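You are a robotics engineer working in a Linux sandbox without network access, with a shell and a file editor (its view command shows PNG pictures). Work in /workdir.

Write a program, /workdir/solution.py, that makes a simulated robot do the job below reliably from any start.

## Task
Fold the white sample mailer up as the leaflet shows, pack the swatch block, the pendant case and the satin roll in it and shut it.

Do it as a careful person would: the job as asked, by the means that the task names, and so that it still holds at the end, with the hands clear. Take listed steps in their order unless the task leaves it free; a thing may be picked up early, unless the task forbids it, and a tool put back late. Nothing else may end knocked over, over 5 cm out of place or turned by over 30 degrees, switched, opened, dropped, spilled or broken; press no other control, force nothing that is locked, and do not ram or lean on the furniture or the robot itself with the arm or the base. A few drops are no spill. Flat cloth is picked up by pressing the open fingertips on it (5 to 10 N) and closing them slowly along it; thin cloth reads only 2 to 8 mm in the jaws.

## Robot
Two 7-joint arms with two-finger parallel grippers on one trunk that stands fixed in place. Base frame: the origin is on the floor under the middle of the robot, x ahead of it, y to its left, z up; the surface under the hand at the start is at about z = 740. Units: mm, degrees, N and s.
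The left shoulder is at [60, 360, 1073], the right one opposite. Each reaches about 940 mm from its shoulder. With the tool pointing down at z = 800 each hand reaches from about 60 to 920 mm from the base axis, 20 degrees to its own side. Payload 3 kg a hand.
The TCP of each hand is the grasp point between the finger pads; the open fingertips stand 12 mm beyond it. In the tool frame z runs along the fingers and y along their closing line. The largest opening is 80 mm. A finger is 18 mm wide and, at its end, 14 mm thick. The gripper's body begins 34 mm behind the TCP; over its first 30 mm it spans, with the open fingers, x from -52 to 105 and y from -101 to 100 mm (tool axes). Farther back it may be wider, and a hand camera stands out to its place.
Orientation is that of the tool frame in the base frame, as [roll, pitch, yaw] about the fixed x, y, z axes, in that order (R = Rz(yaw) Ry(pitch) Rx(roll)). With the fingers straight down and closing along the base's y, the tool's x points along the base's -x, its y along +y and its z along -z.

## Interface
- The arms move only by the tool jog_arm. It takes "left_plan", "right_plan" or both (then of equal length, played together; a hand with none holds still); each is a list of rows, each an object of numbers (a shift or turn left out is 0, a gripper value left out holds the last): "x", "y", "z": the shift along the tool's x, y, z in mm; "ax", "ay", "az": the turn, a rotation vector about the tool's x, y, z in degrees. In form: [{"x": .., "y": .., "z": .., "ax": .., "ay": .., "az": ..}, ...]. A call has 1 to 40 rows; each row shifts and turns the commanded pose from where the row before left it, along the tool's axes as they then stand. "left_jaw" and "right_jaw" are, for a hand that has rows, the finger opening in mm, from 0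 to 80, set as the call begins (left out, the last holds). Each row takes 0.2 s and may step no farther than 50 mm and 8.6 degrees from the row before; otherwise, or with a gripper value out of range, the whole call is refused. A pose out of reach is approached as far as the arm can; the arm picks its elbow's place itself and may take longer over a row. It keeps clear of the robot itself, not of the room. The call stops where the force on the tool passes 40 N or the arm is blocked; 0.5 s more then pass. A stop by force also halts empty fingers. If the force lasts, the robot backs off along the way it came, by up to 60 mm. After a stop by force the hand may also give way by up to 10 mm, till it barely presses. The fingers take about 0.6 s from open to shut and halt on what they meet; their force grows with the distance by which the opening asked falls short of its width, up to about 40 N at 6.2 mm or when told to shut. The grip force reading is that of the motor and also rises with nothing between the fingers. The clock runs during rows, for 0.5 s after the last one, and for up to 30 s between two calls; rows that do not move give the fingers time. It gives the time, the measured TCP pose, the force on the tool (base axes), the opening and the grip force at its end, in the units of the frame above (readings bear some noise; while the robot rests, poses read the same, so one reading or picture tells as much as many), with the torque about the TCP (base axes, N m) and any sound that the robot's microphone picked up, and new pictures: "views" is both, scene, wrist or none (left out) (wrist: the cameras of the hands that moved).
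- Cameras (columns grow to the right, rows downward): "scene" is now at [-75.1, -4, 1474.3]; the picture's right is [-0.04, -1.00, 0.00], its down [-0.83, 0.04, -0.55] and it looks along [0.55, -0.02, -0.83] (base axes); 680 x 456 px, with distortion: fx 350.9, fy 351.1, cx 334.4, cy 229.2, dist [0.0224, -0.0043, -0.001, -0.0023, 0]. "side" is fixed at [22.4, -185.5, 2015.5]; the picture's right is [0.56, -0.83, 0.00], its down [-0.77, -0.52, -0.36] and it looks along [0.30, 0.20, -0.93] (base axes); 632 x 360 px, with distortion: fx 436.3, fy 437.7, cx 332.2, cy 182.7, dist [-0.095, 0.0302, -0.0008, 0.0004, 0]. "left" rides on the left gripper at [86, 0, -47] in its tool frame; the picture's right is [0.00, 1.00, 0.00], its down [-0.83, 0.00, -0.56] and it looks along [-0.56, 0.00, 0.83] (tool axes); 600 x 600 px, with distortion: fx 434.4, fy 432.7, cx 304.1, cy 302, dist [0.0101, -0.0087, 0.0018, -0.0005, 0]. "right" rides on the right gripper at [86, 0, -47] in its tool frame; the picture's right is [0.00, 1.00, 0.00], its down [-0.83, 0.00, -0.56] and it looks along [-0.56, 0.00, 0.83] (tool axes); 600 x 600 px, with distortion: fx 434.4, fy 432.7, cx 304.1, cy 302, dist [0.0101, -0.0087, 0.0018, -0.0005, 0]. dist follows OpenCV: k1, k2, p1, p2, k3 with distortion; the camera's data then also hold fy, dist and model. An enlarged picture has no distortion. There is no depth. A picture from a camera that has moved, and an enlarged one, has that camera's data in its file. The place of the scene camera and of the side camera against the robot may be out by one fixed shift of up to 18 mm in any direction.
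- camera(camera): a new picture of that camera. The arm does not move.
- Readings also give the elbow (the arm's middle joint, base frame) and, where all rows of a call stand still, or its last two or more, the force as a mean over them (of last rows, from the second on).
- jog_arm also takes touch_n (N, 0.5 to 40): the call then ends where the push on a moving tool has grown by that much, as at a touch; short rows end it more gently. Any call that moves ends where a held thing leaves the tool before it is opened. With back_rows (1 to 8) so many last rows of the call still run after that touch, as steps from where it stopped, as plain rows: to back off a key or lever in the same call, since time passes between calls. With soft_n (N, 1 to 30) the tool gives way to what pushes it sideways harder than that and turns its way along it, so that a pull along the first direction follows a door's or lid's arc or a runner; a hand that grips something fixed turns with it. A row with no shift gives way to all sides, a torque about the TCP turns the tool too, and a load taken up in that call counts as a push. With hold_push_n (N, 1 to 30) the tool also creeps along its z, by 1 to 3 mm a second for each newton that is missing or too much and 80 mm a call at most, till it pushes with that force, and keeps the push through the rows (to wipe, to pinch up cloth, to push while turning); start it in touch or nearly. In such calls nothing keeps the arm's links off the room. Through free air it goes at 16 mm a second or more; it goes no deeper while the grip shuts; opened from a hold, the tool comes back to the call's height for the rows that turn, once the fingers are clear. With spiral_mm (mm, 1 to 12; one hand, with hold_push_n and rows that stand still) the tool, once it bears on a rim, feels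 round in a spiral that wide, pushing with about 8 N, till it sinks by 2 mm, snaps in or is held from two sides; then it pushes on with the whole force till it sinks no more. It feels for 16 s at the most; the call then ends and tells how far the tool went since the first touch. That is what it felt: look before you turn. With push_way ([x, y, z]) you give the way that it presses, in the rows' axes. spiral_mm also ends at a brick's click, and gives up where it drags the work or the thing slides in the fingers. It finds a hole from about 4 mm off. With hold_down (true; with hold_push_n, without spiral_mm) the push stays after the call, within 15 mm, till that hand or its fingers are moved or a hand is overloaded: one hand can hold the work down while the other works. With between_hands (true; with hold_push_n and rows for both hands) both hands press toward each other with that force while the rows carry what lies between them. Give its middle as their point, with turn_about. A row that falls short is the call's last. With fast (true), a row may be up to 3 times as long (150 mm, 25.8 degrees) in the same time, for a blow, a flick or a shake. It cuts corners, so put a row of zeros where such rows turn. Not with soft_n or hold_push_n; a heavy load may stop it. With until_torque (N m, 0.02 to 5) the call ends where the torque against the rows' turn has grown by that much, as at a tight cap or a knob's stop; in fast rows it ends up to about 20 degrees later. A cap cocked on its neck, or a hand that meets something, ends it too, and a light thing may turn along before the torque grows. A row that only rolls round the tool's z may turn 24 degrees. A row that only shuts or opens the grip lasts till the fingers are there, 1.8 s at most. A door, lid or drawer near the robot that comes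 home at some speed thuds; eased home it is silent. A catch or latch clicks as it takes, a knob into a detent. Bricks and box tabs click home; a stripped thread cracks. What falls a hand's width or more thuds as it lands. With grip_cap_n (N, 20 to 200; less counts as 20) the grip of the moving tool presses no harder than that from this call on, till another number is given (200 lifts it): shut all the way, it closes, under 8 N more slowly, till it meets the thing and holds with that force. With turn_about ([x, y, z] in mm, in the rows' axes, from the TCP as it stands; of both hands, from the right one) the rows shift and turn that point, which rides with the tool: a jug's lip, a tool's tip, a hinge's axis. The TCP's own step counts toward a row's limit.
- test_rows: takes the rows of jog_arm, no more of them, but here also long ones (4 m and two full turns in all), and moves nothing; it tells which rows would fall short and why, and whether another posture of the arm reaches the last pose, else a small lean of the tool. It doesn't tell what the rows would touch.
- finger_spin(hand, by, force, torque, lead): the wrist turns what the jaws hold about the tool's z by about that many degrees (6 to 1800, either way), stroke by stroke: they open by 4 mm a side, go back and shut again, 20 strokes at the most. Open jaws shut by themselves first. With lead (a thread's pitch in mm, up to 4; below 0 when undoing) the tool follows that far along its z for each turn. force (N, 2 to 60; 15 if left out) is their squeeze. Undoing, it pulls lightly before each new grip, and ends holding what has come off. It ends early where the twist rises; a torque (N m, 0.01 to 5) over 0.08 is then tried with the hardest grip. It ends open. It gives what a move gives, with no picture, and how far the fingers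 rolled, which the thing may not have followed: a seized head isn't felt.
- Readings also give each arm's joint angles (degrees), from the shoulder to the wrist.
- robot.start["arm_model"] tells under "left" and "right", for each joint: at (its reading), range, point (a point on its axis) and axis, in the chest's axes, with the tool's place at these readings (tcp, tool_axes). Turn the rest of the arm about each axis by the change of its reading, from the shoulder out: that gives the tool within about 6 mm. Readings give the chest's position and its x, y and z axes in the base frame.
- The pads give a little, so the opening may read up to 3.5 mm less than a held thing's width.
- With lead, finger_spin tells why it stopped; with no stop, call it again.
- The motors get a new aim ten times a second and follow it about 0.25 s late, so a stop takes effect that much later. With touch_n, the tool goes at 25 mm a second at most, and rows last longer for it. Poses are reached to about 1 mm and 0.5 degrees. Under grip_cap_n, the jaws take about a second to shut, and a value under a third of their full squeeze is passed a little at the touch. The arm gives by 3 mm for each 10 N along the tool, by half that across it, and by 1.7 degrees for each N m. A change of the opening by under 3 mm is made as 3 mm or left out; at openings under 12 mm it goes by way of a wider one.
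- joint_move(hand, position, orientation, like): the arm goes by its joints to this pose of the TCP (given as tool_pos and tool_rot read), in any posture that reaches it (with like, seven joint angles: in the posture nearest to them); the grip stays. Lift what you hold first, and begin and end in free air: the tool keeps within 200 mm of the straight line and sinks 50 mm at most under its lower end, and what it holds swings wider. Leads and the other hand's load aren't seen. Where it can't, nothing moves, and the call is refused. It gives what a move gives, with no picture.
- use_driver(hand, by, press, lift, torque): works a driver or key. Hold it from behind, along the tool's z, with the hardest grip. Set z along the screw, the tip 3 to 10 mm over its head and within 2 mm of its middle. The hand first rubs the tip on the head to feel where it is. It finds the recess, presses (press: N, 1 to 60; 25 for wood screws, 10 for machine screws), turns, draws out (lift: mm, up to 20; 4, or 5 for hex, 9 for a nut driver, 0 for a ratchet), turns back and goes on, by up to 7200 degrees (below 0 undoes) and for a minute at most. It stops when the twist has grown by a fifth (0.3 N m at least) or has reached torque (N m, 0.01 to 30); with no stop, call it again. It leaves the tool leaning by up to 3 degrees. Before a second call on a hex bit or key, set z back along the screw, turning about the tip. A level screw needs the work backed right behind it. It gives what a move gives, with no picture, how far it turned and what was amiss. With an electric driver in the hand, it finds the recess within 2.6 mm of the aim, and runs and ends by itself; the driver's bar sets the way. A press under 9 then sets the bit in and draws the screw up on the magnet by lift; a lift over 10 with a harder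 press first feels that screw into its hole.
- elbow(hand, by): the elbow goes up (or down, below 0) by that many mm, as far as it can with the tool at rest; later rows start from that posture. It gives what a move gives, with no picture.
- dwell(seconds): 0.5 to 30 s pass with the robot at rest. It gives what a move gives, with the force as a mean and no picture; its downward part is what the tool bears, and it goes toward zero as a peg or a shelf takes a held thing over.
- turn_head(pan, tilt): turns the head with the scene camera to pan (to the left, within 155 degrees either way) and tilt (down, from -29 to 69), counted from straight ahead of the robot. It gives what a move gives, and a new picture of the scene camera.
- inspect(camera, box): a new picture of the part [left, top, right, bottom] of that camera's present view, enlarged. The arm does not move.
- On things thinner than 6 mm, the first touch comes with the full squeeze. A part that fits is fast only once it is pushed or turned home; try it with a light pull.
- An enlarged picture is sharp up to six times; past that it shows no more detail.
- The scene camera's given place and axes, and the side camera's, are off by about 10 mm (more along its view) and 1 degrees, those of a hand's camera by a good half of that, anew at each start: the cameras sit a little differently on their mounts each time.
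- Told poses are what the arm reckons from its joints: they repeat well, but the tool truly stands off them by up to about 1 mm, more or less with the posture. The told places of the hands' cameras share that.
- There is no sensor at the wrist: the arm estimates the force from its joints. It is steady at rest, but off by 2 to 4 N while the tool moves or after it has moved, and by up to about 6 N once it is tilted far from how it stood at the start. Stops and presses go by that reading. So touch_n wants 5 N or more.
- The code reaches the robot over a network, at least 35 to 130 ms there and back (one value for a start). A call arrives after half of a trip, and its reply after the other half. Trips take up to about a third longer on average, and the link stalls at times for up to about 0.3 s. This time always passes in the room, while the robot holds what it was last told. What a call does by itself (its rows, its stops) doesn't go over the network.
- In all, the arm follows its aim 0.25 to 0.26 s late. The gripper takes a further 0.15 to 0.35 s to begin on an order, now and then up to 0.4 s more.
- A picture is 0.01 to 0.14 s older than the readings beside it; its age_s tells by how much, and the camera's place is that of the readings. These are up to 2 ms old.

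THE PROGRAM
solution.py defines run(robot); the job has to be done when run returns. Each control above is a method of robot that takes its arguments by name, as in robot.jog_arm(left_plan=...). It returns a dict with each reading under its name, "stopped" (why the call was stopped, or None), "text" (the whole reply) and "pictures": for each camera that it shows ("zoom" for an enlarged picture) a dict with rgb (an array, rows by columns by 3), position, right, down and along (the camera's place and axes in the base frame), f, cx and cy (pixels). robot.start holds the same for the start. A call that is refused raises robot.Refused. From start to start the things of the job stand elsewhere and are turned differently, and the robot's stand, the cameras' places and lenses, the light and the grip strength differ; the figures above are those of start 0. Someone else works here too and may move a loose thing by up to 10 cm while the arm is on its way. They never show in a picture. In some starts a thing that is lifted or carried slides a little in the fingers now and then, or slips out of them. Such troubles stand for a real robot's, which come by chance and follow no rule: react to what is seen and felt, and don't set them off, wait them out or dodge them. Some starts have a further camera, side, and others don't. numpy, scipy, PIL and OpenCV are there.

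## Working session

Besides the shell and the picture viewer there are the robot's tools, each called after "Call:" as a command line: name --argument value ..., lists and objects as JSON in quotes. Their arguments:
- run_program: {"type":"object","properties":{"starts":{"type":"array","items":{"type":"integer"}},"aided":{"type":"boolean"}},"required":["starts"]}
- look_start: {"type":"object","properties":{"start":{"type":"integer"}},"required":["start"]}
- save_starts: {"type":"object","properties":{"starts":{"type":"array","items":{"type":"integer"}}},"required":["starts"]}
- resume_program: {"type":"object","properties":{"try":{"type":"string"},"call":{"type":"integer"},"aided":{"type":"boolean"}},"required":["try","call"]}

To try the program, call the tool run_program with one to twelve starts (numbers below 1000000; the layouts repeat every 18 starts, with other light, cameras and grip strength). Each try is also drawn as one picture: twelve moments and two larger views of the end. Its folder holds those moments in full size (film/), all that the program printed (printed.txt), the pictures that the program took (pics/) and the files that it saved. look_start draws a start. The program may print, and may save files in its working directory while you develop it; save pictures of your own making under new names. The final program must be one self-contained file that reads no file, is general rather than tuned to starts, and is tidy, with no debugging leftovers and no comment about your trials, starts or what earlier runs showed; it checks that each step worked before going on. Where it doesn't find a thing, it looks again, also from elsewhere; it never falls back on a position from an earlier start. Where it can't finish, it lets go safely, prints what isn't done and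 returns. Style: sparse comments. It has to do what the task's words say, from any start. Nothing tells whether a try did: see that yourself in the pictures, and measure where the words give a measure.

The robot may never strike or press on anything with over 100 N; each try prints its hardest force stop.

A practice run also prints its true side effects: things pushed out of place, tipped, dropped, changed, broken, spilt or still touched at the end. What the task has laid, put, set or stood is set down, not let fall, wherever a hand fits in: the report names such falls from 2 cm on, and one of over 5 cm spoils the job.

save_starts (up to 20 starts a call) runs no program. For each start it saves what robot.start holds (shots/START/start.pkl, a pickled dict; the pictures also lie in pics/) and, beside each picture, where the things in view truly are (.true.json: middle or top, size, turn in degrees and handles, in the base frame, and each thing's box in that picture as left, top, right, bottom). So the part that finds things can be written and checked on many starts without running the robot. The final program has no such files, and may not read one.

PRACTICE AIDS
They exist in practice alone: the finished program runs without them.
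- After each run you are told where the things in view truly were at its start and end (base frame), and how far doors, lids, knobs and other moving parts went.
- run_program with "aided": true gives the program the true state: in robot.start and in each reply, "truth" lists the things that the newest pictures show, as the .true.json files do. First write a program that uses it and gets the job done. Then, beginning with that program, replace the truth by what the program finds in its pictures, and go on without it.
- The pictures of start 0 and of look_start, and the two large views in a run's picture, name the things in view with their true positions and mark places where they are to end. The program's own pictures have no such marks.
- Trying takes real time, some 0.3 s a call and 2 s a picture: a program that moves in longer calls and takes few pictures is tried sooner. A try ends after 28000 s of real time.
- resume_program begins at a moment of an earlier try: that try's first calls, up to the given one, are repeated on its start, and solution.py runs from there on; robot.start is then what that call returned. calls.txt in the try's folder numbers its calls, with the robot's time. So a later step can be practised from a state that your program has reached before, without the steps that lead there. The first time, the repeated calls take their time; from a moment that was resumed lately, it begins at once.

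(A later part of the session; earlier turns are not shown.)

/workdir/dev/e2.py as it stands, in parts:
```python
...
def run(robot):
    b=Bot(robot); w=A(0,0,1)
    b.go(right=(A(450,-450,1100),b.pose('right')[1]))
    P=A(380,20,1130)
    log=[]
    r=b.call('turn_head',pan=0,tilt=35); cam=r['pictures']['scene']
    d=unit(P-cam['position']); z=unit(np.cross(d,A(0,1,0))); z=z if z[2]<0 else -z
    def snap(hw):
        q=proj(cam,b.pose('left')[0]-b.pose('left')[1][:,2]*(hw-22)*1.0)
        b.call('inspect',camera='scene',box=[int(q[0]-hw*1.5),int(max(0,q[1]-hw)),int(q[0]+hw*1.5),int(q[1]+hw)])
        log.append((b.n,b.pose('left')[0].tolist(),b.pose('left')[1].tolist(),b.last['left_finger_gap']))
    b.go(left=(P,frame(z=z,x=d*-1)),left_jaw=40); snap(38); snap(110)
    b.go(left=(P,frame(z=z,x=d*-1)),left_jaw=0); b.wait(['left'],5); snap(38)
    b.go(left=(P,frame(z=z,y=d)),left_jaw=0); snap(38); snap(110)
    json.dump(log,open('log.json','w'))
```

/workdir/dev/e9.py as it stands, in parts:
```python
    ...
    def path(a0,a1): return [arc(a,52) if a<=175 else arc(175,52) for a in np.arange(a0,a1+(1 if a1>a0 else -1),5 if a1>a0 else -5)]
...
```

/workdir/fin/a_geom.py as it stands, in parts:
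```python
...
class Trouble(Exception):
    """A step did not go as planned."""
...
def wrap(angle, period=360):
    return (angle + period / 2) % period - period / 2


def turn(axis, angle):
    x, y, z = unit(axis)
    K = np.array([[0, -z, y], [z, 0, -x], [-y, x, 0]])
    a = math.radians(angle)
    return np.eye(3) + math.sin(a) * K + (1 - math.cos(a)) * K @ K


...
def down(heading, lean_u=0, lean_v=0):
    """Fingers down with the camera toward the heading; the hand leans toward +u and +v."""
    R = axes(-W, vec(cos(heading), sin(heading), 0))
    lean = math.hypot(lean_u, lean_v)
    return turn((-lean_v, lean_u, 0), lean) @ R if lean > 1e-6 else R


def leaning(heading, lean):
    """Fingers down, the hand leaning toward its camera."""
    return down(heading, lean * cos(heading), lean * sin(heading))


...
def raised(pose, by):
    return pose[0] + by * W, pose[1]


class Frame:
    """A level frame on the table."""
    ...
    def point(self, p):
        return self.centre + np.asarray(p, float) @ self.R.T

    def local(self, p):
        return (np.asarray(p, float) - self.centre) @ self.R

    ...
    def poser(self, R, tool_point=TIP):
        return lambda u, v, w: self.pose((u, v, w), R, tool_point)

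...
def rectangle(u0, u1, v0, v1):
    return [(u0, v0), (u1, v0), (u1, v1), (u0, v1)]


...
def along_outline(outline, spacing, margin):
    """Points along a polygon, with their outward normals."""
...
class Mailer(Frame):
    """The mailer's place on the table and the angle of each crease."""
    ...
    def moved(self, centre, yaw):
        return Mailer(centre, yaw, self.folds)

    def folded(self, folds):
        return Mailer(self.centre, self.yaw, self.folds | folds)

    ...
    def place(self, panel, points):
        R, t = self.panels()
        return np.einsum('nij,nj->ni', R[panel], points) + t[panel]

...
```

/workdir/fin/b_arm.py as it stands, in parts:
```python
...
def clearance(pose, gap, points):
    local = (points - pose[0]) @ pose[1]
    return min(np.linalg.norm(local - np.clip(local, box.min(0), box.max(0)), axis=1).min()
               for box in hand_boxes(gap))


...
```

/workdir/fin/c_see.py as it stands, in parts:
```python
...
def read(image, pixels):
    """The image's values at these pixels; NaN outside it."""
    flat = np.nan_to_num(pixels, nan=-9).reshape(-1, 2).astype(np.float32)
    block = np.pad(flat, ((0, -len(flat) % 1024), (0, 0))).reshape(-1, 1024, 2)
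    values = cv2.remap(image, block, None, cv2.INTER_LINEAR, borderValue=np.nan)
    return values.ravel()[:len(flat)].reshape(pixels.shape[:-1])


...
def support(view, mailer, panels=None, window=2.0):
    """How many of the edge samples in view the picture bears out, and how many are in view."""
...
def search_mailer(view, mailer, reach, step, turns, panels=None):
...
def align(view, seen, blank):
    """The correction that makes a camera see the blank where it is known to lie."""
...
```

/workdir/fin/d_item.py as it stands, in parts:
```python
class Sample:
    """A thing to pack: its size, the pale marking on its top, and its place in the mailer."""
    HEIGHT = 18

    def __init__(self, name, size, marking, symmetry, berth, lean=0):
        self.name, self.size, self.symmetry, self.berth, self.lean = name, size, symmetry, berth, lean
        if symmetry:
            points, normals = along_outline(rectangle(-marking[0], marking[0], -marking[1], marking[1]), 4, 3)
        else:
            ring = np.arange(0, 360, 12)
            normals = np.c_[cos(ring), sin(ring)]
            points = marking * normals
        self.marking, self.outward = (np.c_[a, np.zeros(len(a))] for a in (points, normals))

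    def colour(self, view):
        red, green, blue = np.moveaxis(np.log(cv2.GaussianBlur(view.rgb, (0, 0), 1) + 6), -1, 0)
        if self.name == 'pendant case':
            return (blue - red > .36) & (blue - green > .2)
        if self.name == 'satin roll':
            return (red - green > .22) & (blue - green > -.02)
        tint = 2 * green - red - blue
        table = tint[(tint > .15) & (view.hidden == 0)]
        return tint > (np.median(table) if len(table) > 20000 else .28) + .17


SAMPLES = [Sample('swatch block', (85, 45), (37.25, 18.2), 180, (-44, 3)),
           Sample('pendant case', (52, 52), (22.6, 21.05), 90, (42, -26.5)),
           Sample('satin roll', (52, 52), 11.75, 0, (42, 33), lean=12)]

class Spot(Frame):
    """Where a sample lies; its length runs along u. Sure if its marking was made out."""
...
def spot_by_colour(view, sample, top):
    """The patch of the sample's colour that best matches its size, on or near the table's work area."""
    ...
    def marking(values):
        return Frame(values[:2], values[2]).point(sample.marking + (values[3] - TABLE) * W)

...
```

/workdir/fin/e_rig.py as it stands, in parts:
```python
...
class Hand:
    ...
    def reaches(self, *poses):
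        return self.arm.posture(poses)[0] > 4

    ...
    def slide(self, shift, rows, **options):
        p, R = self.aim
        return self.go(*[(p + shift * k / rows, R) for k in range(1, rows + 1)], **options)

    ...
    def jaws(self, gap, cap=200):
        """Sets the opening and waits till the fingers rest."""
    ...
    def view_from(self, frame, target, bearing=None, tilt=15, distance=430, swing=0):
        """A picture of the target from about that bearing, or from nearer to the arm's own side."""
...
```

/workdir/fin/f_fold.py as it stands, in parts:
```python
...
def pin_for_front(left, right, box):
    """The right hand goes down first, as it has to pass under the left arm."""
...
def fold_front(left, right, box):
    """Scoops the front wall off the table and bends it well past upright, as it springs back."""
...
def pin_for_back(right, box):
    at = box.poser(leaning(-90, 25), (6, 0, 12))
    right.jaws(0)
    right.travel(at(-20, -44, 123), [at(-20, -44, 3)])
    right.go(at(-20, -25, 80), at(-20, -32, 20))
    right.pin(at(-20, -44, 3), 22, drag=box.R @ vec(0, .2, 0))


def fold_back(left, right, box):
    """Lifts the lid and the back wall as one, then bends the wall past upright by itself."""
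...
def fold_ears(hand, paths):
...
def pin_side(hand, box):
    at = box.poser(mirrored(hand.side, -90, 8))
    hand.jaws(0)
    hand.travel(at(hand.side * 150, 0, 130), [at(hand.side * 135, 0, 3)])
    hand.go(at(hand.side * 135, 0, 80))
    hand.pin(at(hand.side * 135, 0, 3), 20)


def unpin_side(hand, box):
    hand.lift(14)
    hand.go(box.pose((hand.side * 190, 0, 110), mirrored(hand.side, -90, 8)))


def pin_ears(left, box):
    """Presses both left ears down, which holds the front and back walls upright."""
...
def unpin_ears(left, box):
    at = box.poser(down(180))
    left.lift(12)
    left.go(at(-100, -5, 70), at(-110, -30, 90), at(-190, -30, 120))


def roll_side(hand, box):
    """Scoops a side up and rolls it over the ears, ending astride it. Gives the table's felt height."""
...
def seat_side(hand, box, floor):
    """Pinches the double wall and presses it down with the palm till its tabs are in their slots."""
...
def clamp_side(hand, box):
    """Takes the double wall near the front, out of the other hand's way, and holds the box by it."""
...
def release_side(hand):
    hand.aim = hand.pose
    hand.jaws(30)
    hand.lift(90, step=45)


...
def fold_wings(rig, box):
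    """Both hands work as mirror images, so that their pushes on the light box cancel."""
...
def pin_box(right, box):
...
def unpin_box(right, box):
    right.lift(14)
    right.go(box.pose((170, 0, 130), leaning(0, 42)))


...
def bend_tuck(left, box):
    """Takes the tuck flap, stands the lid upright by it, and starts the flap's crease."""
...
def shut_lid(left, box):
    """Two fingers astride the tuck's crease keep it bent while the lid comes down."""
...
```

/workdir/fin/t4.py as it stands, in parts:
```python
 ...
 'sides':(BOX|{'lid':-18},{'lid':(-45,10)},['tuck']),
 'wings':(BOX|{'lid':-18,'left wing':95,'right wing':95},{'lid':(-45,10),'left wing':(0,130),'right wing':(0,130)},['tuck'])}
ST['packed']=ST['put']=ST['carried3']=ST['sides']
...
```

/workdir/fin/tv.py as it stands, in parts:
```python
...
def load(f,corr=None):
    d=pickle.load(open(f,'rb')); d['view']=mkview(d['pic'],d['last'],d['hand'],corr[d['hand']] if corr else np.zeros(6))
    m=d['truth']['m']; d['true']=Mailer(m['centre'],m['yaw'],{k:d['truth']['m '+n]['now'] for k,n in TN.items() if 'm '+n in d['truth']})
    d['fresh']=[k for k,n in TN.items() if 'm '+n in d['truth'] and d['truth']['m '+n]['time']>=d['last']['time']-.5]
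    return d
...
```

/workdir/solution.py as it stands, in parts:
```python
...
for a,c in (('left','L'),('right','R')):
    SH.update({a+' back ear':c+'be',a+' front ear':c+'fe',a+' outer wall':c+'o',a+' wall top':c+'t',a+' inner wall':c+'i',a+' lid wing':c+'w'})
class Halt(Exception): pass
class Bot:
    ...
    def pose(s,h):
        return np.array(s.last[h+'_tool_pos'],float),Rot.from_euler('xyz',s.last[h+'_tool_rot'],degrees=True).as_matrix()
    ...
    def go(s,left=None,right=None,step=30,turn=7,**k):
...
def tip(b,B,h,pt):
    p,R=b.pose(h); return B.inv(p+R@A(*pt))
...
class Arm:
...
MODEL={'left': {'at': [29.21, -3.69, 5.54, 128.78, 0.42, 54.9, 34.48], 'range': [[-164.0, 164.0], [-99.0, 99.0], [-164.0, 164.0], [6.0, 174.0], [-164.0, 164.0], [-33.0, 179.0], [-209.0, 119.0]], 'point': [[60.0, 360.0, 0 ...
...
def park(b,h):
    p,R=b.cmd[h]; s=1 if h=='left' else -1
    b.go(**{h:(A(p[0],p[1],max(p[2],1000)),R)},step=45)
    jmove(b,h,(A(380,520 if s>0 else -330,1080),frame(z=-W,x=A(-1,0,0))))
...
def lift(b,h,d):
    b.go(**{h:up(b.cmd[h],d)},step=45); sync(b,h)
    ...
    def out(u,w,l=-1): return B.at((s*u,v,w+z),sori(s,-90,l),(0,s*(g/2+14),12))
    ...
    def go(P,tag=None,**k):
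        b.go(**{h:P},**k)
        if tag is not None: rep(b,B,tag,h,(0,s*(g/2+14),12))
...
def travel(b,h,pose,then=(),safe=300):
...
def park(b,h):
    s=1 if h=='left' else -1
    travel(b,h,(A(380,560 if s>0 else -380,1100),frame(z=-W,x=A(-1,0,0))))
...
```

```bash
cd /workdir/fin
python3 - <<'E'
s=open('d_item.py').read()
s=s.replace('''    HEIGHT = 18

    def __init__(self, name, size, marking, symmetry, berth, lean=0):
        self.name, self.size, self.symmetry, self.berth, self.lean = name, size, symmetry, berth, lean
        if symmetry:
            points, normals = along_outline(rectangle(-marking[0], marking[0], -marking[1], marking[1]), 4, 3)
        else:
            ring = np.arange(0, 360, 12)
            normals = np.c_[cos(ring), sin(ring)]
            points = marking * normals
        self.marking, self.outward = (np.c_[a, np.zeros(len(a))] for a in (points, normals))
''','''    HEIGHT = 18

    def __init__(self, name, size, marking, symmetry, berth, lean=0):
        self.name, self.size, self.symmetry, self.berth, self.lean = name, size, symmetry, berth, lean
        self.width, self.grip_depth = size[1], 10 if lean else 12
        self.marking, self.outward = self.contour(*marking)
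        self.rim = self.contour(size[0] / 2, size[1] / 2)[0]

    def contour(self, a, b):
        if self.symmetry:
            points, normals = along_outline(rectangle(-a, a, -b, b), 4, 3)
        else:
            ring = np.arange(0, 360, 12)
            normals = np.c_[cos(ring), sin(ring)]
            points = a * normals
        return [np.c_[xy, np.zeros(len(xy))] for xy in (points, normals)]

    def rim_at(self, spot):
        return spot.point(self.rim + (spot.top - TABLE) * W)
''').replace("11.75, 0,","(11.75, 11.75), 0,")
s=s.rstrip()+'\n\n\n'
open('d_item.py','w').write(s)
for f in ('a_geom','b_arm'):
    s=open(f+'.py').read().rstrip()+'\n\n\n'; open(f+'.py','w').write(s)
E
cat > g_pack.py <<'E'
# ---------------------------------------------------------------- packing

FLOOR = 3
OVER_WALL = 76


def grasp_pose(sample, spot, heading):
    """The heading is the base-frame direction of the hand's camera; it snaps to the sample's sides."""
    relative = heading - spot.yaw
    if sample.symmetry:
        relative -= wrap(relative, sample.symmetry)
    return spot.pose((0, 0, spot.top - TABLE - sample.grip_depth), leaning(relative, sample.lean))


def berth_poser(sample, box):
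    return box.poser(leaning(-90, sample.lean))


def way_to_berth(sample, grasp, box):
    """Low over the table to a place beside the box, then over the wall, clear of the open lid."""
    at = berth_poser(sample, box)
    u, v, _ = box.local(grasp[0])
    height = box.local(grasp[0] + grasp[1] @ TIP)[2]
    if u > 200:
        low = raised(grasp, 42 - height)
        gate = at(max(u, 250), -45, 42)
        way = [low, (gate[0], grasp[1]), gate, at(190, -40, OVER_WALL)]
    else:
        way = [raised(grasp, OVER_WALL - height)]
    u, v = sample.berth
    return way + [at(u, min(v, -10) - 10, OVER_WALL), at(u, v - 5, 70), at(u, v, 45)]


def pick(hand, sample, grasp):
    hand.jaws(sample.width + 16)
    hand.go(raised(grasp, 25), step=45)
    if hand.go(grasp, step=4, touch_n=10):
        raise Trouble(f'something is in the way of taking the {sample.name}')
    if abs(hand.jaws(0, cap=20) - sample.width + 1) > 4:
        raise Trouble(f'the {sample.name} is not between the fingers')


def set_down(hand, sample, box):
    """Lowers the sample by touch; if it meets another first, tries a little nearer to the wall."""
    at, (u, v) = berth_poser(sample, box), sample.berth
    resting = FLOOR + Sample.HEIGHT - sample.grip_depth
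    for shift in (0, 6, -6):
        v = sample.berth[1] + shift * np.sign(sample.berth[1])
        hand.go(at(u, v, resting + 24), carrying=True)
        hand.go(at(u, v, resting - 4), step=2, touch_n=7, carrying=True)
        if hand.tip(box)[2] < resting + 10:
            break
        hand.lift(10)
    hand.jaws(sample.width + 8)
    hand.go(at(u, v, 45), at(u, v - 10, 75), at(u, min(v, 0) - 25, 130))


def lies_packed(sample, spot, box):
    """Flat on the floor, and clear of where the wings and the tuck flap come down."""
    u, v, w = box.local(sample.rim_at(spot)).T
    return np.abs(u).max() < 86 and -56 < v.min() and v.max() < 66 and w[0] < FLOOR + Sample.HEIGHT + 9


E
cat > h_job.py <<'E'
# ---------------------------------------------------------------- the job

EARS = {side: [side + ' back ear', side + ' front ear'] for side in HANDS}
WALLS = {side: [f'{side} {part}' for part in ('outer', 'roof', 'inner')] for side in HANDS}
WINGS = ['left wing', 'right wing']


class Job:
    def __init__(self, robot):
        self.rig = Rig(robot)
        self.left, self.right = self.rig.hands
        self.box, self.spots, self.depth = None, {}, None

    def steps(self):
        return [('find the blank and the samples', self.survey),
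                ('fold the front wall up', self.raise_front),
                ('fold the back wall up', self.raise_back),
                ('fold the ears in and lock the sides', self.lock_sides),
                ('pack the samples', self.pack_all),
                ('fold the wings of the lid', self.bend_wings),
                ('shut the lid', self.shut)]

    def persist(self, action, check, tries=3):
        """Repeats the action till the check after it is passed."""
        for _ in range(tries):
            try:
                action()
            except Trouble as trouble:
                print('Backing out:', trouble)
                self.back_out()
            self.rig.park()
            passed = check()
            self.rig.park()
            if passed:
                return
        raise Trouble('it did not work in several tries')

    def back_out(self):
        """Lets go of whatever the hands hold or press, and draws them out."""
        for hand in self.rig.hands:
            hand.aim = hand.pose
            if hand.aim[0][2] < SAFE - 50:
                try:
                    if 1 < hand.gap < 60:
                        hand.jaws(hand.gap + 16)
                    hand.slide(-40 * hand.aim[1][:, 2], 4)
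                    hand.go(raised(hand.aim, max(0, TABLE + 150 - hand.aim[0][2])))
                except Trouble as trouble:
                    print('While backing out:', trouble)

    # Looking

    def assume(self, names, angle):
        self.box = self.box.folded(dict.fromkeys(names, angle))

    def look(self, unknown=(), loose=(), hand=None, target=(0, 0, 0), **place):
        """Measures the mailer's place and the named creases with a hand's camera."""
        hand, unknown = hand or self.left, dict(unknown)
        for swing in (0, 0, 20, -20):
            view = hand.view_from(self.box, target, swing=swing, **place)
            box, quality = fit_mailer(view, self.box, unknown, loose)
            if quality < .6:
                box, quality = max((box, quality), fit_mailer(view, self.box, unknown, loose, 130, 32),
                                   key=lambda fit: fit[1])
            if quality > .4:
                shift, self.box = math.dist(box.centre, self.box.centre), box
                if shift < 50:
                    return view
        raise Trouble('the mailer cannot be made out')

    def look_at_side(self, hand, unknown=(), loose=()):
        self.look(unknown, loose, hand, (60 * hand.side, 0, 0), bearing=90 - 90 * hand.side, tilt=25, distance=380)

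    def confirm(self):
        """Checks with the head camera that the mailer has not been moved since the last look."""
        view = self.rig.view('scene')
        box = search_mailer(view, self.box, 110, 5, range(-20, 21, 5))
        if math.dist(box.centre, self.box.centre) > 12 and support(view, box, window=3)[0] > 1.2 * support(view, self.box, window=3)[0]:
            raise Trouble('the mailer has been moved')

    def survey(self):
        self.rig.park()
        pan, tilt = self.rig.now['head pan, tilt']
        for turned in (0, 15, -15):
            if turned:
                self.rig.call('turn_head', pan=pan + turned, tilt=tilt)
            view = self.rig.view('scene')
            blank, quality = fit_mailer(view, search_mailer(view, Mailer((450, 130), -90), 260, 12, range(-180, 180, 5)), {})
            if quality > .35 and self.calibrate(blank):
                break
        else:
            raise Trouble('the blank is not to be seen')
        for sample in SAMPLES:
            self.find(sample)
        x = self.box.centre[0]
        self.depth = np.clip(460, x - 15, x + 105)

    def calibrate(self, blank):
        """The flat blank, seen from several sides, tells how each camera sits."""
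        views, self.rig.corrections = [], {}
        for hand, places in ((self.right, ((0, 20, 25), (70, 20, -25))), (self.left, ((-80, 15, -25), (80, 15, 25)))):
            for offset, tilt, swing in places:
                bearing = blank.bearing(hand.arm.shoulder) + offset
                view = hand.view_from(blank, (0, 80, 0), bearing, tilt, swing=swing)
                if not views:
                    blank = fit_mailer(view, blank, {}, reach=60)[0]
                views.append((hand.name, view))
            hand.park()
        blank, corrections = calibrate(views, blank)
        scene = self.rig.view('scene')
        seen = fit_mailer(scene, blank, {}, reach=60)[0]
        if min(good / max(count, 60) for good, count in (support(view, blank) for _, view in views)) < .6:
            return False
        self.box, self.rig.corrections = blank, corrections | {'scene': align(scene, seen, blank)}
        return True

    def find(self, sample):
        """Finds a sample roughly: with the head camera, or else from above with a hand's."""
        self.rig.park()
        spot = spot_by_colour(self.rig.view('scene'), sample, TABLE + 24)
        for hand, x, y in ((self.right, 450, -230), (self.left, 450, 200), (self.right, 620, -100), (self.right, 300, -100)):
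            if spot is None:
                spot = spot_by_colour(hand.view_from(Frame((x, y), 0), (0, 0, 0)), sample, TABLE + 24)
                hand.park()
        if spot is None:
            raise Trouble(f'the {sample.name} is not to be seen')
        self.spots[sample] = spot

    def board_edge(self):
        return max(spot.centre[1] for spot in self.spots.values()) + 75

    # Folding

    def carry(self, y, yaw, unknown=(), loose=(), target=(0, 0, 0)):
        """Moves the mailer by its front wall to where both hands can do the next step."""
        goal = Frame((self.depth, y), yaw)

        def action():
            hand, start = self.right, self.box
            slant = np.clip((90 - start.folds['front']) / 13, 0, 1)
            handle, R = vec(30, -71.5 - 5.5 * slant, 0), down(0, 0, -6 * slant)
            begin, end = start.point(handle), goal.point(handle)
            # While it lies flat, the blank is first drawn away from the samples, to have room to turn.
            clear = vec(begin[0] + 10, max(begin[1] + 70, end[1] + 60), TABLE) if start.folds['back'] < 30 else begin
            way = [Frame(clear + t * (end - clear), start.yaw + t * wrap(yaw - start.yaw)).pose((0, 0, 33.5), R)
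                   for t in np.linspace(0, 1, 13)]
            grip = start.pose(handle + (0, 0, 32), R)
            hand.jaws(50)
            hand.travel(raised(grip, 66), way[::6])
            hand.go(raised(grip, 30))
            if hand.go(grip, step=5, touch_n=10) or not 1.5 < hand.jaws(0, cap=20) < 5:
                raise Trouble('the front wall is not between the fingers')
            try:
                hand.go(*way, raised(way[-1], -1.5), step=15, twist=3, carrying=True)
            finally:
                spin = hand.pose[1] @ grip[1].T
                self.box = start.moved(hand.pose[0] + spin @ (start.centre - grip[0]),
                                       start.yaw + math.degrees(math.atan2(spin[1, 0], spin[0, 0])))
            hand.jaws(30)
            hand.lift(56, step=30)

        def arrived():
            return math.dist(self.box.centre, goal.centre) < 30 and abs(wrap(self.box.yaw - yaw)) < 6

        def check():
            self.look(unknown, loose, target=target)
            return arrived()

        if not arrived():
            self.persist(action, check)

    def raise_front(self):
        def action():
            pin_for_front(self.left, self.right, self.box)
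            self.confirm()
            fold_front(self.left, self.right, self.box)
            self.assume(['front'], 77)

        def check():
            self.look({'front': (0, 110)}, target=(0, 80, 0))
            return self.box.folds['front'] > 65

        self.persist(action, check)

    def raise_back(self):
        def action():
            pin_for_back(self.right, self.box)
            self.confirm()
            fold_back(self.left, self.right, self.box)
            self.assume(['back'], 66)

        def check():
            self.look({'back': (0, 100), 'lid': (-20, 25)}, ['front', 'tuck'])
            return self.box.folds['back'] > 56

        self.carry(np.clip(self.box.centre[1] + 5, 100, 260), -15, loose=['front'], target=(0, 80, 0))
        self.persist(action, check)

    def tuck_ears(self, hand, unknown, loose):
        back, front = EARS[hand.name]
        for _ in range(3):
            todo = [path(hand.side, self.box) for ear, path in ((back, back_ear_path), (front, front_ear_path))
                    if self.box.folds[ear] < 72]
            if not todo:
                return
            fold_ears(hand, todo)
            self.assume([back, front], 89)
            self.look_at_side(hand, unknown | {back: (0, 130), front: (0, 130)}, loose)
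        raise Trouble(f'the {hand.name} ears do not stay in')

    def lock_sides(self):
        left, right = self.rig.hands
        self.carry(np.clip(self.board_edge() + 275, 200, 300), -90, {'back': (45, 80)}, ['front', 'lid', 'tuck'])
        pin_side(right, self.box)
        self.look_at_side(left, loose=['back', 'front', 'lid', 'tuck'])
        self.tuck_ears(left, {'front': (55, 90), 'back': (40, 80)}, ['lid', 'tuck'])
        pin_ears(left, self.box)
        unpin_side(right, self.box)
        self.box = self.box.folded({'front': 90, 'back': 90, 'lid': -33} | dict.fromkeys(EARS['left'], 102))
        self.look_at_side(right, {'lid': (-45, 10)}, ['tuck'])
        self.tuck_ears(right, {}, ['lid', 'tuck'])
        seat_side(right, self.box, roll_side(right, self.box))
        clamp_side(right, self.box)
        unpin_ears(left, self.box)
        self.assume(WALLS['right'] + EARS['right'] + EARS['left'], 90)
        self.assume(['lid'], -20)
        self.look_at_side(left, {'lid': (-45, 10)}, ['tuck'])
        seat_side(left, self.box, roll_side(left, self.box))
        self.assume(WALLS['left'], 90)
        for hand in (left, right):
            release_side(hand)
            hand.park()
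        self.look({'lid': (-45, 10)}, ['tuck'])
        self.rig.park()

    # Packing

    def plan_grasp(self, sample):
        """The hand and heading that reach the sample and its berth, with most room for the fingers."""
        spot = self.spots[sample]
        around = np.vstack([self.box.place(EDGE_PANEL, EDGE_POINT)]
                           + [other.rim_at(place) for other, place in self.spots.items() if other is not sample])

        def cost(heading):
            room = clearance(grasp_pose(sample, spot, heading), sample.width + 16, around)
            return abs(wrap(heading - self.box.yaw + 90)) - 40 * min(room, 9)

        first = spot.yaw if sample.symmetry else self.box.yaw
        headings = sorted(first + np.arange(0, 360, sample.symmetry or 30), key=cost)
        for heading in headings:
            grasp = grasp_pose(sample, spot, heading)
            way = way_to_berth(sample, grasp, self.box)
            for hand in (self.right, self.left):
                if hand.reaches(raised(grasp, 170), grasp, *way):
                    return hand, heading, way
        raise Trouble(f'the {sample.name} is out of reach')

    def sight(self, view, sample):
        rough = spot_by_colour(view, sample, TABLE + 24)
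        return rough and spot_by_marking(view, sample, rough)

    def approach(self, sample):
        """Hovers over the sample till two looks agree on where it lies."""
        self.find(sample)
        for _ in range(4):
            hand, heading, way = self.plan_grasp(sample)
            self.rig.hands[hand is self.left].park()
            hand.jaws(80)
            grasp = grasp_pose(sample, self.spots[sample], heading)
            hand.travel(raised(grasp, 160), [grasp, *way])
            for height, tolerance in ((100, 40), (None, 8)):
                before, spot = self.spots[sample], self.sight(self.rig.view(hand.name), sample)
                if spot is None:
                    self.find(sample)
                    break
                self.spots[sample], grasp = spot, grasp_pose(sample, spot, heading)
                if math.dist(spot.centre, before.centre) > tolerance:
                    break
                if height is None:
                    return hand, grasp
                hand.go(raised(grasp, height), step=45)
        raise Trouble(f'the {sample.name} cannot be made out')

    def pack(self, sample):
        def action():
            hand, grasp = self.approach(sample)
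            pick(hand, sample, grasp)
            hand.go(*way_to_berth(sample, grasp, self.box), carrying=True)
            set_down(hand, sample, self.box)

        self.persist(action, lambda: sample not in self.unpacked(), tries=4)

    def unpacked(self):
        view = self.look({'lid': (-45, 10)}, ['tuck'])
        missing = []
        for sample in SAMPLES:
            spot = self.sight(view, sample)
            self.spots[sample] = spot or self.spots[sample]
            if not (spot and lies_packed(sample, spot, self.box)):
                missing.append(sample)
        return missing

    def pack_all(self):
        self.carry(max(190, self.board_edge() + 180), -90, {'lid': (-45, 10)}, ['tuck'])
        for sample in SAMPLES:
            self.pack(sample)

    # Shutting

    def bend_wings(self):
        def action():
            fold_wings(self.rig, self.box)
            self.assume(WINGS, 95)

        def check():
            self.look({'lid': (-45, 20)} | dict.fromkeys(WINGS, (0, 130)), ['tuck'])
            return min(self.box.folds[wing] for wing in WINGS) > 84

        self.persist(action, check)

    def shut(self):
        def action():
            pin_box(self.right, self.box)
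            bend_tuck(self.left, self.box)
            shut_lid(self.left, self.box)
            unpin_box(self.right, self.box)
            self.box = self.box.folded({'lid': 90, 'tuck': 90})

        def check():
            self.look({'lid': (-30, 92), 'tuck': (0, 100)}, tilt=35)
            return self.box.folds['lid'] > 84

        self.persist(action, check, tries=1)


def run(robot):
    job = Job(robot)
    steps = job.steps()
    for index, (_, step) in enumerate(steps):
        try:
            step()
        except Trouble as trouble:
            job.back_out()
            print(f'Stopped: {trouble}. Not done: ' + '; '.join(name for name, _ in steps[index:]) + '.')
            return
    print('The mailer is folded, packed and shut.')
E
cat > z_dev.py <<'E'


# ======== development harness (not part of the final file)
import json, pickle, time, builtins
np.set_printoptions(precision=1, suppress=True, linewidth=200)
LOG = open('log.txt', 'w')
D = dict(n=0, truth={}, rig=None, job=None)
def log(*a): builtins.print(D['n'], *a, file=LOG, flush=True)
def print(*a): log('PRINT', *a); builtins.print(*a)
TN = {'front': 'front wall', 'back': 'back wall', 'lid': 'lid', 'tuck': 'tuck flap'}
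SN = {'front': 'F', 'back': 'B', 'lid': 'lid', 'tuck': 'tuck'}
for s_ in HANDS:
    for a_, b_, c_ in (('front ear', 'front ear', 'fe'), ('back ear', 'back ear', 'be'), ('wing', 'lid wing', 'w'), ('outer', 'outer wall', 'o'), ('roof', 'wall top', 't'), ('inner', 'inner wall', 'i')):
        TN[f'{s_} {a_}'] = f'{s_} {b_}'; SN[f'{s_} {a_}'] = s_[0].upper() + c_
_call = Rig.call
def call(self, name, **k):
    D['n'] += 1
    try: r = _call(self, name, **k)
    except Trouble as e: log('REFUSED', e, k.get('hand'), np.round(k.get('position', 0))); raise
    for t in r.get('truth') or []: D['truth'][t['name'].replace('white sample mailer', 'm').strip()] = dict(t, n=D['n'])
    if r.get('stopped') and 'as much as' not in r['stopped']: log('STOP', r['stopped'][:90])
    if r.get('heard'): log('HEARD', r['heard'])
    if 'out of reach' in r['text']: log('SHORT', [l for l in r['text'].split('\n') if 'out of reach' in l])
    if name == 'camera': D['pic'] = (k['camera'], r['pictures'][k['camera']])
    return r
Rig.call = call
def state():
    j = D['job']; b = j.box
    return dict(box=b and [list(b.centre[:2]), b.yaw, b.folds], corr={k: list(v) for k, v in j.rig.corrections.items()}, depth=j.depth,
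                spots={s.name: [list(p.centre[:2]), p.yaw, p.top, p.sure] for s, p in j.spots.items()}, extra={k: v for k, v in vars(j).items() if k in EXTRA})
EXTRA = ('locked',)
def dump(tag, **k):
    pickle.dump(dict(pic=D['pic'][1], hand=D['pic'][0], tag=tag, truth=D['truth'], state=state(), last={a: b for a, b in D['job'].rig.now.items() if a not in ('pictures', 'truth')}, **k), open(f"{D['n']:03d}_{tag}.pkl", 'wb'))
_fit = fit_mailer
def fit_mailer(view, guess, unknown, loose=(), reach=30, turn_reach=6):
    t0 = time.time(); m, q = _fit(view, guess, unknown, loose, reach, turn_reach); T = D['truth']; o = ''
    dump('fit', guess=[list(guess.centre[:2]), guess.yaw, guess.folds], unknown=dict(unknown), loose=list(loose))
    if 'm' in T: o = 'err %s %.1f' % (m.local(T['m']['centre'])[:2] * -1, wrap(m.yaw - T['m']['yaw']))
    for k in NAMES[1:]:
        t = T.get('m ' + TN[k]); fresh = t and t['n'] == D['n']
        if (k in unknown or k in loose) and (k != 'tuck' or abs(m.folds[k]) > 3) or fresh and abs(t['now'] - m.folds[k]) > 4: o += f" {SN[k]} {m.folds[k]:.0f}" + (f"/{t['now']:.0f}" if fresh else '')
    log('FIT', D['pic'][0], 'q%.2f' % q, m.centre[:2].round(), round(m.yaw), 'mv', guess.local(m.centre)[:2].round(), o)
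    return m, q
_marking = spot_by_marking
def spot_by_marking(view, sample, rough):
    s = _marking(view, sample, rough); t = D['truth'].get(sample.name); dump('spot')
    log('SPOT', sample.name[:6], s.centre[:2].round(), 'top %.0f' % s.top, '' if s.sure else 'ROUGH', 'box', D['job'].box.local(s.centre)[:2].round(),
        'err %s %.0f a %.0f' % ((s.centre - t['centre'])[:2], s.top - t['centre'][2] - 9, wrap(s.yaw - t['yaw'], sample.symmetry or 1)) if t else '')
    return s
_confirm = Job.confirm
def confirm(self):
    try: _confirm(self)
    finally: dump('confirm')
Job.confirm = confirm
def traced(f):
    def g(*a, **k):
        j = D['job']; log('>', f.__name__, *[x.name for x in a if isinstance(x, (Hand, Sample))])
        builtins.print(D['n'], f.__name__, json.dumps(state(), default=float), file=STATES, flush=True)
        r = f(*a, **k)
        if f.__name__ in DETAIL: log('  <', f.__name__, r, *[(h.name[0], h.tip(j.box).round(1).tolist(), h.gap) for h in a if isinstance(h, Hand)])
        return r
    g.__name__ = f.__name__
    return g
STATES = open('states.txt', 'w')
DETAIL = ('seat_side', 'roll_side', 'pin_ears', 'pin_box', 'pick', 'clamp_side')
for f_ in 'pin_for_front fold_front pin_for_back fold_back fold_ears pin_side pin_ears roll_side seat_side clamp_side unpin_ears pick set_down fold_wings pin_box bend_tuck shut_lid'.split():
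    if f_ in globals(): globals()[f_] = traced(globals()[f_])
for f_ in 'raise_front raise_back lock_sides pack_all pack bend_wings shut carry'.split(): setattr(Job, f_, traced(getattr(Job, f_)))
_init = Job.__init__
def init(self, robot):
    if 'arm_model' not in robot.start: robot.start['arm_model'] = MODEL
    _init(self, robot); D['job'] = self
    if STATE:
        self.box = Mailer(*STATE['box']); self.depth = STATE['depth']; self.rig.corrections = {k: np.array(v) for k, v in STATE['corr'].items()}
        self.spots = {s: Spot(*STATE['spots'][s.name]) for s in SAMPLES if s.name in STATE['spots']}; vars(self).update(STATE.get('extra', {})); D['n'] = CALL
Job.__init__ = init
_steps = Job.steps
def steps(self):
    S = _steps(self); N = [f.__name__ for _, f in S]
    return S[N.index(FIRST) if FIRST else 0:N.index(LAST) + 1 if LAST else None]
Job.steps = steps
E
cat > mk <<'E'
#!/usr/bin/env python3
# mk final | mk [last=STEP] [run=DIR at=NAME[:k] first=STEP] [extra=file]
import sys,json,glob,pickle,py_compile
F='/workdir/fin/'; src=''.join(open(f).read() for f in sorted(glob.glob(F+'[a-h]_*.py')))
if sys.argv[1:]!=['final']:
    a=dict(x.split('=') for x in sys.argv[1:]); state=None; call=0; model=None
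    if 'run' in a:
        name,_,k=a['at'].partition(':'); d=glob.glob('/workdir/runs/'+a['run']+'*')[0]
        L=[l.split(' ',2) for l in open(d+'/states.txt') if l.split(' ',2)[1]==name][int(k or 0)]
        call=int(L[0]); state=json.loads(L[2]); a.setdefault('first',name if 'extra' not in a else None); print('resume',d.split('/')[-1],call)
        model=pickle.load(open('/workdir/shots/0/start.pkl','rb'))['arm_model']; model=json.loads(json.dumps(model,default=lambda x:x.tolist()))
    src+=open(F+'z_dev.py').read()+f"\nSTATE={state!r}\nCALL={call}\nMODEL={model!r}\nFIRST={a.get('first')!r}\nLAST={a.get('last')!r}\n"
    if 'extra' in a: src+=open(F+a['extra']).read()
open('/workdir/solution.py','w').write(src); py_compile.compile('/workdir/solution.py',doraise=True)
E
chmod +x mk; ./mk
cat > lg <<'E'
#!/bin/bash
cd /workdir; for d in $(ls -d runs/* | tail -${1:-1}); do echo == $d $(tail -1 $d/calls.txt); grep -E "${2:-.}" $d/log.txt | cut -c1-190; done
E
chmod +x lg
python3 - <<'E'
import pickle,sys
sys.path.insert(0,'/workdir')
import os; os.chdir('/tmp')
import solution as S
s=pickle.load(open('/workdir/shots/0/start.pkl','rb'))
class R: start=s
j=S.Job(R); print(j.left.arm.shoulder,j.right.arm.shoulder,S.np.degrees(j.left.arm.limits))
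import time; t=time.time(); print(j.left.reaches(j.left.home),time.time()-t)
E
```

```text
[  59.9  359.9 1073. ] [  60.1 -360.1 1073. ] [[-164.  164.]
 [ -99.   99.]
 [-164.  164.]
 [   6.  174.]
 [-164.  164.]
 [ -33.  179.]
 [-209.  119.]]
True 0.023187875747680664
```

Call:
run_program --starts '[9,2]' --aided true

```text
start 9: the program ran to its end; ended at 767 s after 406 calls; force stops 1, the hardest at 44 N; side effects: none; picture: runs/081_start9/film.png
truly, at the start (base frame, mm): white sample mailer middle [466.0, 50.0, 741.0], turned -101.0 degrees; swatch block middle [398.0, -305.0, 758.0], turned 80.0 degrees; white sample mailer inside top [470.0, 50.0, 743.0], turned -101.0 degrees; pendant case middle [481.0, -324.0, 758.0], turned 73.0 degrees; satin roll middle [564.0, -344.0, 758.0], turned 77.0 degrees; white sample mailer back wall middle [562.0, 32.0, 741.0], turned to -0.0 degrees (shut 90.0, open 0.0); white sample mailer left outer wall middle [491.0, 183.0, 741.0], turned to 0.0 degrees (shut 90.0, open 0.0); white sample mailer front wall middle [370.0, 68.0, 741.0], turned to 0.0 degrees (shut 90.0, open 0.0); white sample mailer left wall top middle [496.0, 212.0, 741.0], turned to 0.0 degrees (shut 90.0, open 0.0); sample board middle [481.0, -324.0, 744.0], turned 77.0 degrees; white sample mailer left back ear middle [586.0, 167.0, 741.0], turned to 0.0 degrees (shut 90.0, open 0.0); white sample mailer left front ear middle [396.0, 203.0, 741.0], turned to -0.0 degrees (shut 90.0, open 0.0); white sample mailer left inner wall middle [501.0, 241.0, 741.0], turned to 0.0 degrees (shut 90.0, open 0.0); white sample mailer right outer wall middle [441.0, -82.0, 741.0], turned to 0.0 degrees (shut 90.0, open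 0.0); white sample mailer lid middle [657.0, 15.0, 741.0], turned to 0.0 degrees (shut 90.0, open 0.0); white sample mailer right back ear middle [536.0, -102.0, 741.0], turned to 0.0 degrees (shut 90.0, open 0.0)
truly, at the end (base frame, mm): white sample mailer middle [475.0, 200.0, 741.0], turned -91.0 degrees; swatch block middle [473.0, 242.0, 752.0], turned 1.0 degrees; white sample mailer inside top [479.0, 200.0, 743.0], turned -91.0 degrees; pendant case middle [440.0, 158.0, 752.0], turned 88.0 degrees; satin roll middle [502.0, 157.0, 752.0], turned 96.0 degrees; sample board middle [481.0, -324.0, 744.0], turned 77.0 degrees; white sample mailer left lid wing middle [483.0, 296.0, 835.0], turned to 92.6 degrees (shut 90.0, open 0.0); white sample mailer left wall top middle [477.0, 305.0, 795.0], turned to 90.3 degrees (shut 90.0, open 0.0); white sample mailer tuck flap middle [428.0, 200.0, 896.0], turned to 51.8 degrees (shut 90.0, open 0.0); white sample mailer left front ear middle [437.0, 305.0, 767.0], turned to 89.6 degrees (shut 90.0, open 0.0); white sample mailer left outer wall middle [477.0, 308.0, 768.0], turned to 89.5 degrees (shut 90.0, open 0.0); white sample mailer left inner wall middle [477.0, 301.0, 768.0], turned to 88.9 degrees (shut 90.0, open 0.0); white sample mailer left back ear middle [516.0, 304.0, 766.0], turned to 89.6 degrees (shut 90.0, open 0.0)
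truly, parts that move: white sample mailer back wall turns from 90 (shut) to 0 (open) degrees: -0 at the start, -0 to 136.1 on the way, 91.1 at the end; white sample mailer left outer wall turns from 90 (shut) to 0 (open) degrees: 0 at the start, 0 to 90.5 on the way, 89.5 at the end; white sample mailer front wall turns from 90 (shut) to 0 (open) degrees: 0 at the start, 0 to 136.5 on the way, 89.4 at the end; white sample mailer left wall top turns from 90 (shut) to 0 (open) degrees: 0 at the start, 0 to 98.8 on the way, 90.3 at the end; white sample mailer left back ear turns from 90 (shut) to 0 (open) degrees: 0 at the start, -4.5 to 171.3 on the way, 89.6 at the end; white sample mailer left front ear turns from 90 (shut) to 0 (open) degrees: -0 at the start, -2.6 to 166.3 on the way, 89.6 at the end; white sample mailer left inner wall turns from 90 (shut) to 0 (open) degrees: 0 at the start, 0 to 108.5 on the way, 88.9 at the end; white sample mailer right outer wall turns from 90 (shut) to 0 (open) degrees: 0 at the start, -0.1 to 90.5 on the way, 89.5 at the end
Backing out: stopped in row 18 (right hand): the held thing left the tool; the commanded pose is now the measured one
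Backing out: stopped in row 3 (left hand): the force on the tool passed its limit at 44 N (the readings are from after the stop); the commanded pose is now the measured one
Stopped: it did not work in several tries. Not done: shut the lid.

start 2: the program ran to its end; ended at 328 s after 169 calls; force stops 1, the hardest at 46 N; side effects: mailer lid is still touched; picture: runs/081_start2/film.png
truly, at the start (base frame, mm): white sample mailer middle [439.0, 222.0, 741.0], turned -123.0 degrees; swatch block middle [436.0, -219.0, 758.0], turned -139.0 degrees; white sample mailer inside top [442.0, 220.0, 743.0], turned -123.0 degrees; pendant case middle [384.0, -152.0, 758.0], turned -146.0 degrees; satin roll middle [332.0, -85.0, 758.0], turned -142.0 degrees; mailing box lid middle [744.0, -187.0, 900.0], turned to 25.8 degrees (shut 0.0, open 125.0); white sample mailer left back ear middle [594.0, 285.0, 741.0], turned to 0.0 degrees (shut 90.0, open 0.0); white sample mailer left outer wall middle [511.0, 336.0, 741.0], turned to 0.0 degrees (shut 90.0, open 0.0); white sample mailer left wall top middle [528.0, 361.0, 741.0], turned to 0.0 degrees (shut 90.0, open 0.0); white sample mailer left inner wall middle [543.0, 386.0, 741.0], turned to 0.0 degrees (shut 90.0, open 0.0); white sample mailer back wall middle [521.0, 169.0, 741.0], turned to -0.0 degrees (shut 90.0, open 0.0); white sample mailer left lid wing middle [668.0, 214.0, 741.0], turned to 0.0 degrees (shut 90.0, open 0.0); mailing box middle [741.0, -187.0, 781.0], turned -83.0 degrees; white sample mailer left front ear middle [431.0, 390.0, 741.0], turned to -0.0 degrees (shut 90.0, open 0.0); white sample mailer lid middle [602.0, 117.0, 741.0], turned to 0.0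 degrees (shut 90.0, open 0.0); white sample mailer front wall middle [356.0, 275.0, 741.0], turned to 0.0 degrees (shut 90.0, open 0.0)
truly, at the end (base frame, mm): white sample mailer middle [459.0, 261.0, 741.0], turned -90.0 degrees; swatch block middle [436.0, -219.0, 758.0], turned -139.0 degrees; white sample mailer inside top [463.0, 261.0, 743.0], turned -90.0 degrees; pendant case middle [384.0, -152.0, 758.0], turned -146.0 degrees; satin roll middle [332.0, -85.0, 758.0], turned -142.0 degrees; white sample mailer left back ear middle [513.0, 367.0, 778.0], turned to 87.9 degrees (shut 90.0, open 0.0); white sample mailer left front ear middle [412.0, 368.0, 775.0], turned to 86.3 degrees (shut 90.0, open 0.0); white sample mailer right lid wing middle [598.0, 144.0, 846.0], turned to 0.2 degrees (shut 90.0, open 0.0); white sample mailer left lid wing middle [600.0, 377.0, 846.0], turned to -0.0 degrees (shut 90.0, open 0.0); white sample mailer left outer wall middle [460.0, 396.0, 742.0], turned to 0.1 degrees (shut 90.0, open 0.0); white sample mailer left wall top middle [460.0, 426.0, 742.0], turned to -0.0 degrees (shut 90.0, open 0.0); white sample mailer right back ear middle [541.0, 124.0, 764.0], turned to -0.7 degrees (shut 90.0, open 0.0); white sample mailer lid middle [597.0, 260.0, 844.0], turned to -13.3 degrees (shut 90.0, open 0.0); white sample mailer front wall middle [380.0, 262.0, 767.0], turned to 72.9 degrees (shut 90.0, open 0.0); white sample mailer back wall middle [542.0, 260.0, 766.0], turned to 64.7 degrees (shut 90.0, open 0.0); white sample mailer left inner wall middle [461.0, 455.0, 742.0], turned to -0.0 degrees (shut 90.0, open 0.0)
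truly, parts that move: mailing box lid turns from 0 (shut) to 125 (open) degrees: 25.8 at the start, 25.8 to 25.8 on the way, 25.8 at the end; white sample mailer left back ear turns from 90 (shut) to 0 (open) degrees: 0 at the start, -0.8 to 170.9 on the way, 87.9 at the end; white sample mailer left outer wall turns from 90 (shut) to 0 (open) degrees: 0 at the start, 0 to 0.1 on the way, 0.1 at the end; white sample mailer left wall top turns from 90 (shut) to 0 (open) degrees: 0 at the start, 0 to 0 on the way, -0 at the end; white sample mailer left inner wall turns from 90 (shut) to 0 (open) degrees: 0 at the start, 0 to 0 on the way, -0 at the end; white sample mailer back wall turns from 90 (shut) to 0 (open) degrees: -0 at the start, -0 to 134.1 on the way, 64.7 at the end; white sample mailer left lid wing turns from 90 (shut) to 0 (open) degrees: 0 at the start, 0 to 0.1 on the way, -0 at the end; white sample mailer left front ear turns from 90 (shut) to 0 (open) degrees: -0 at the start, -2.3 to 168.3 on the way, 86.3 at the end
Stopped: stopped in row 5 (right hand): the force on the tool passed its limit at 46 N (the readings are from after the stop); the commanded pose is now the measured one. Not done: fold the ears in and lock the sides; pack the samples; fold the wings of the lid; shut the lid.
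```

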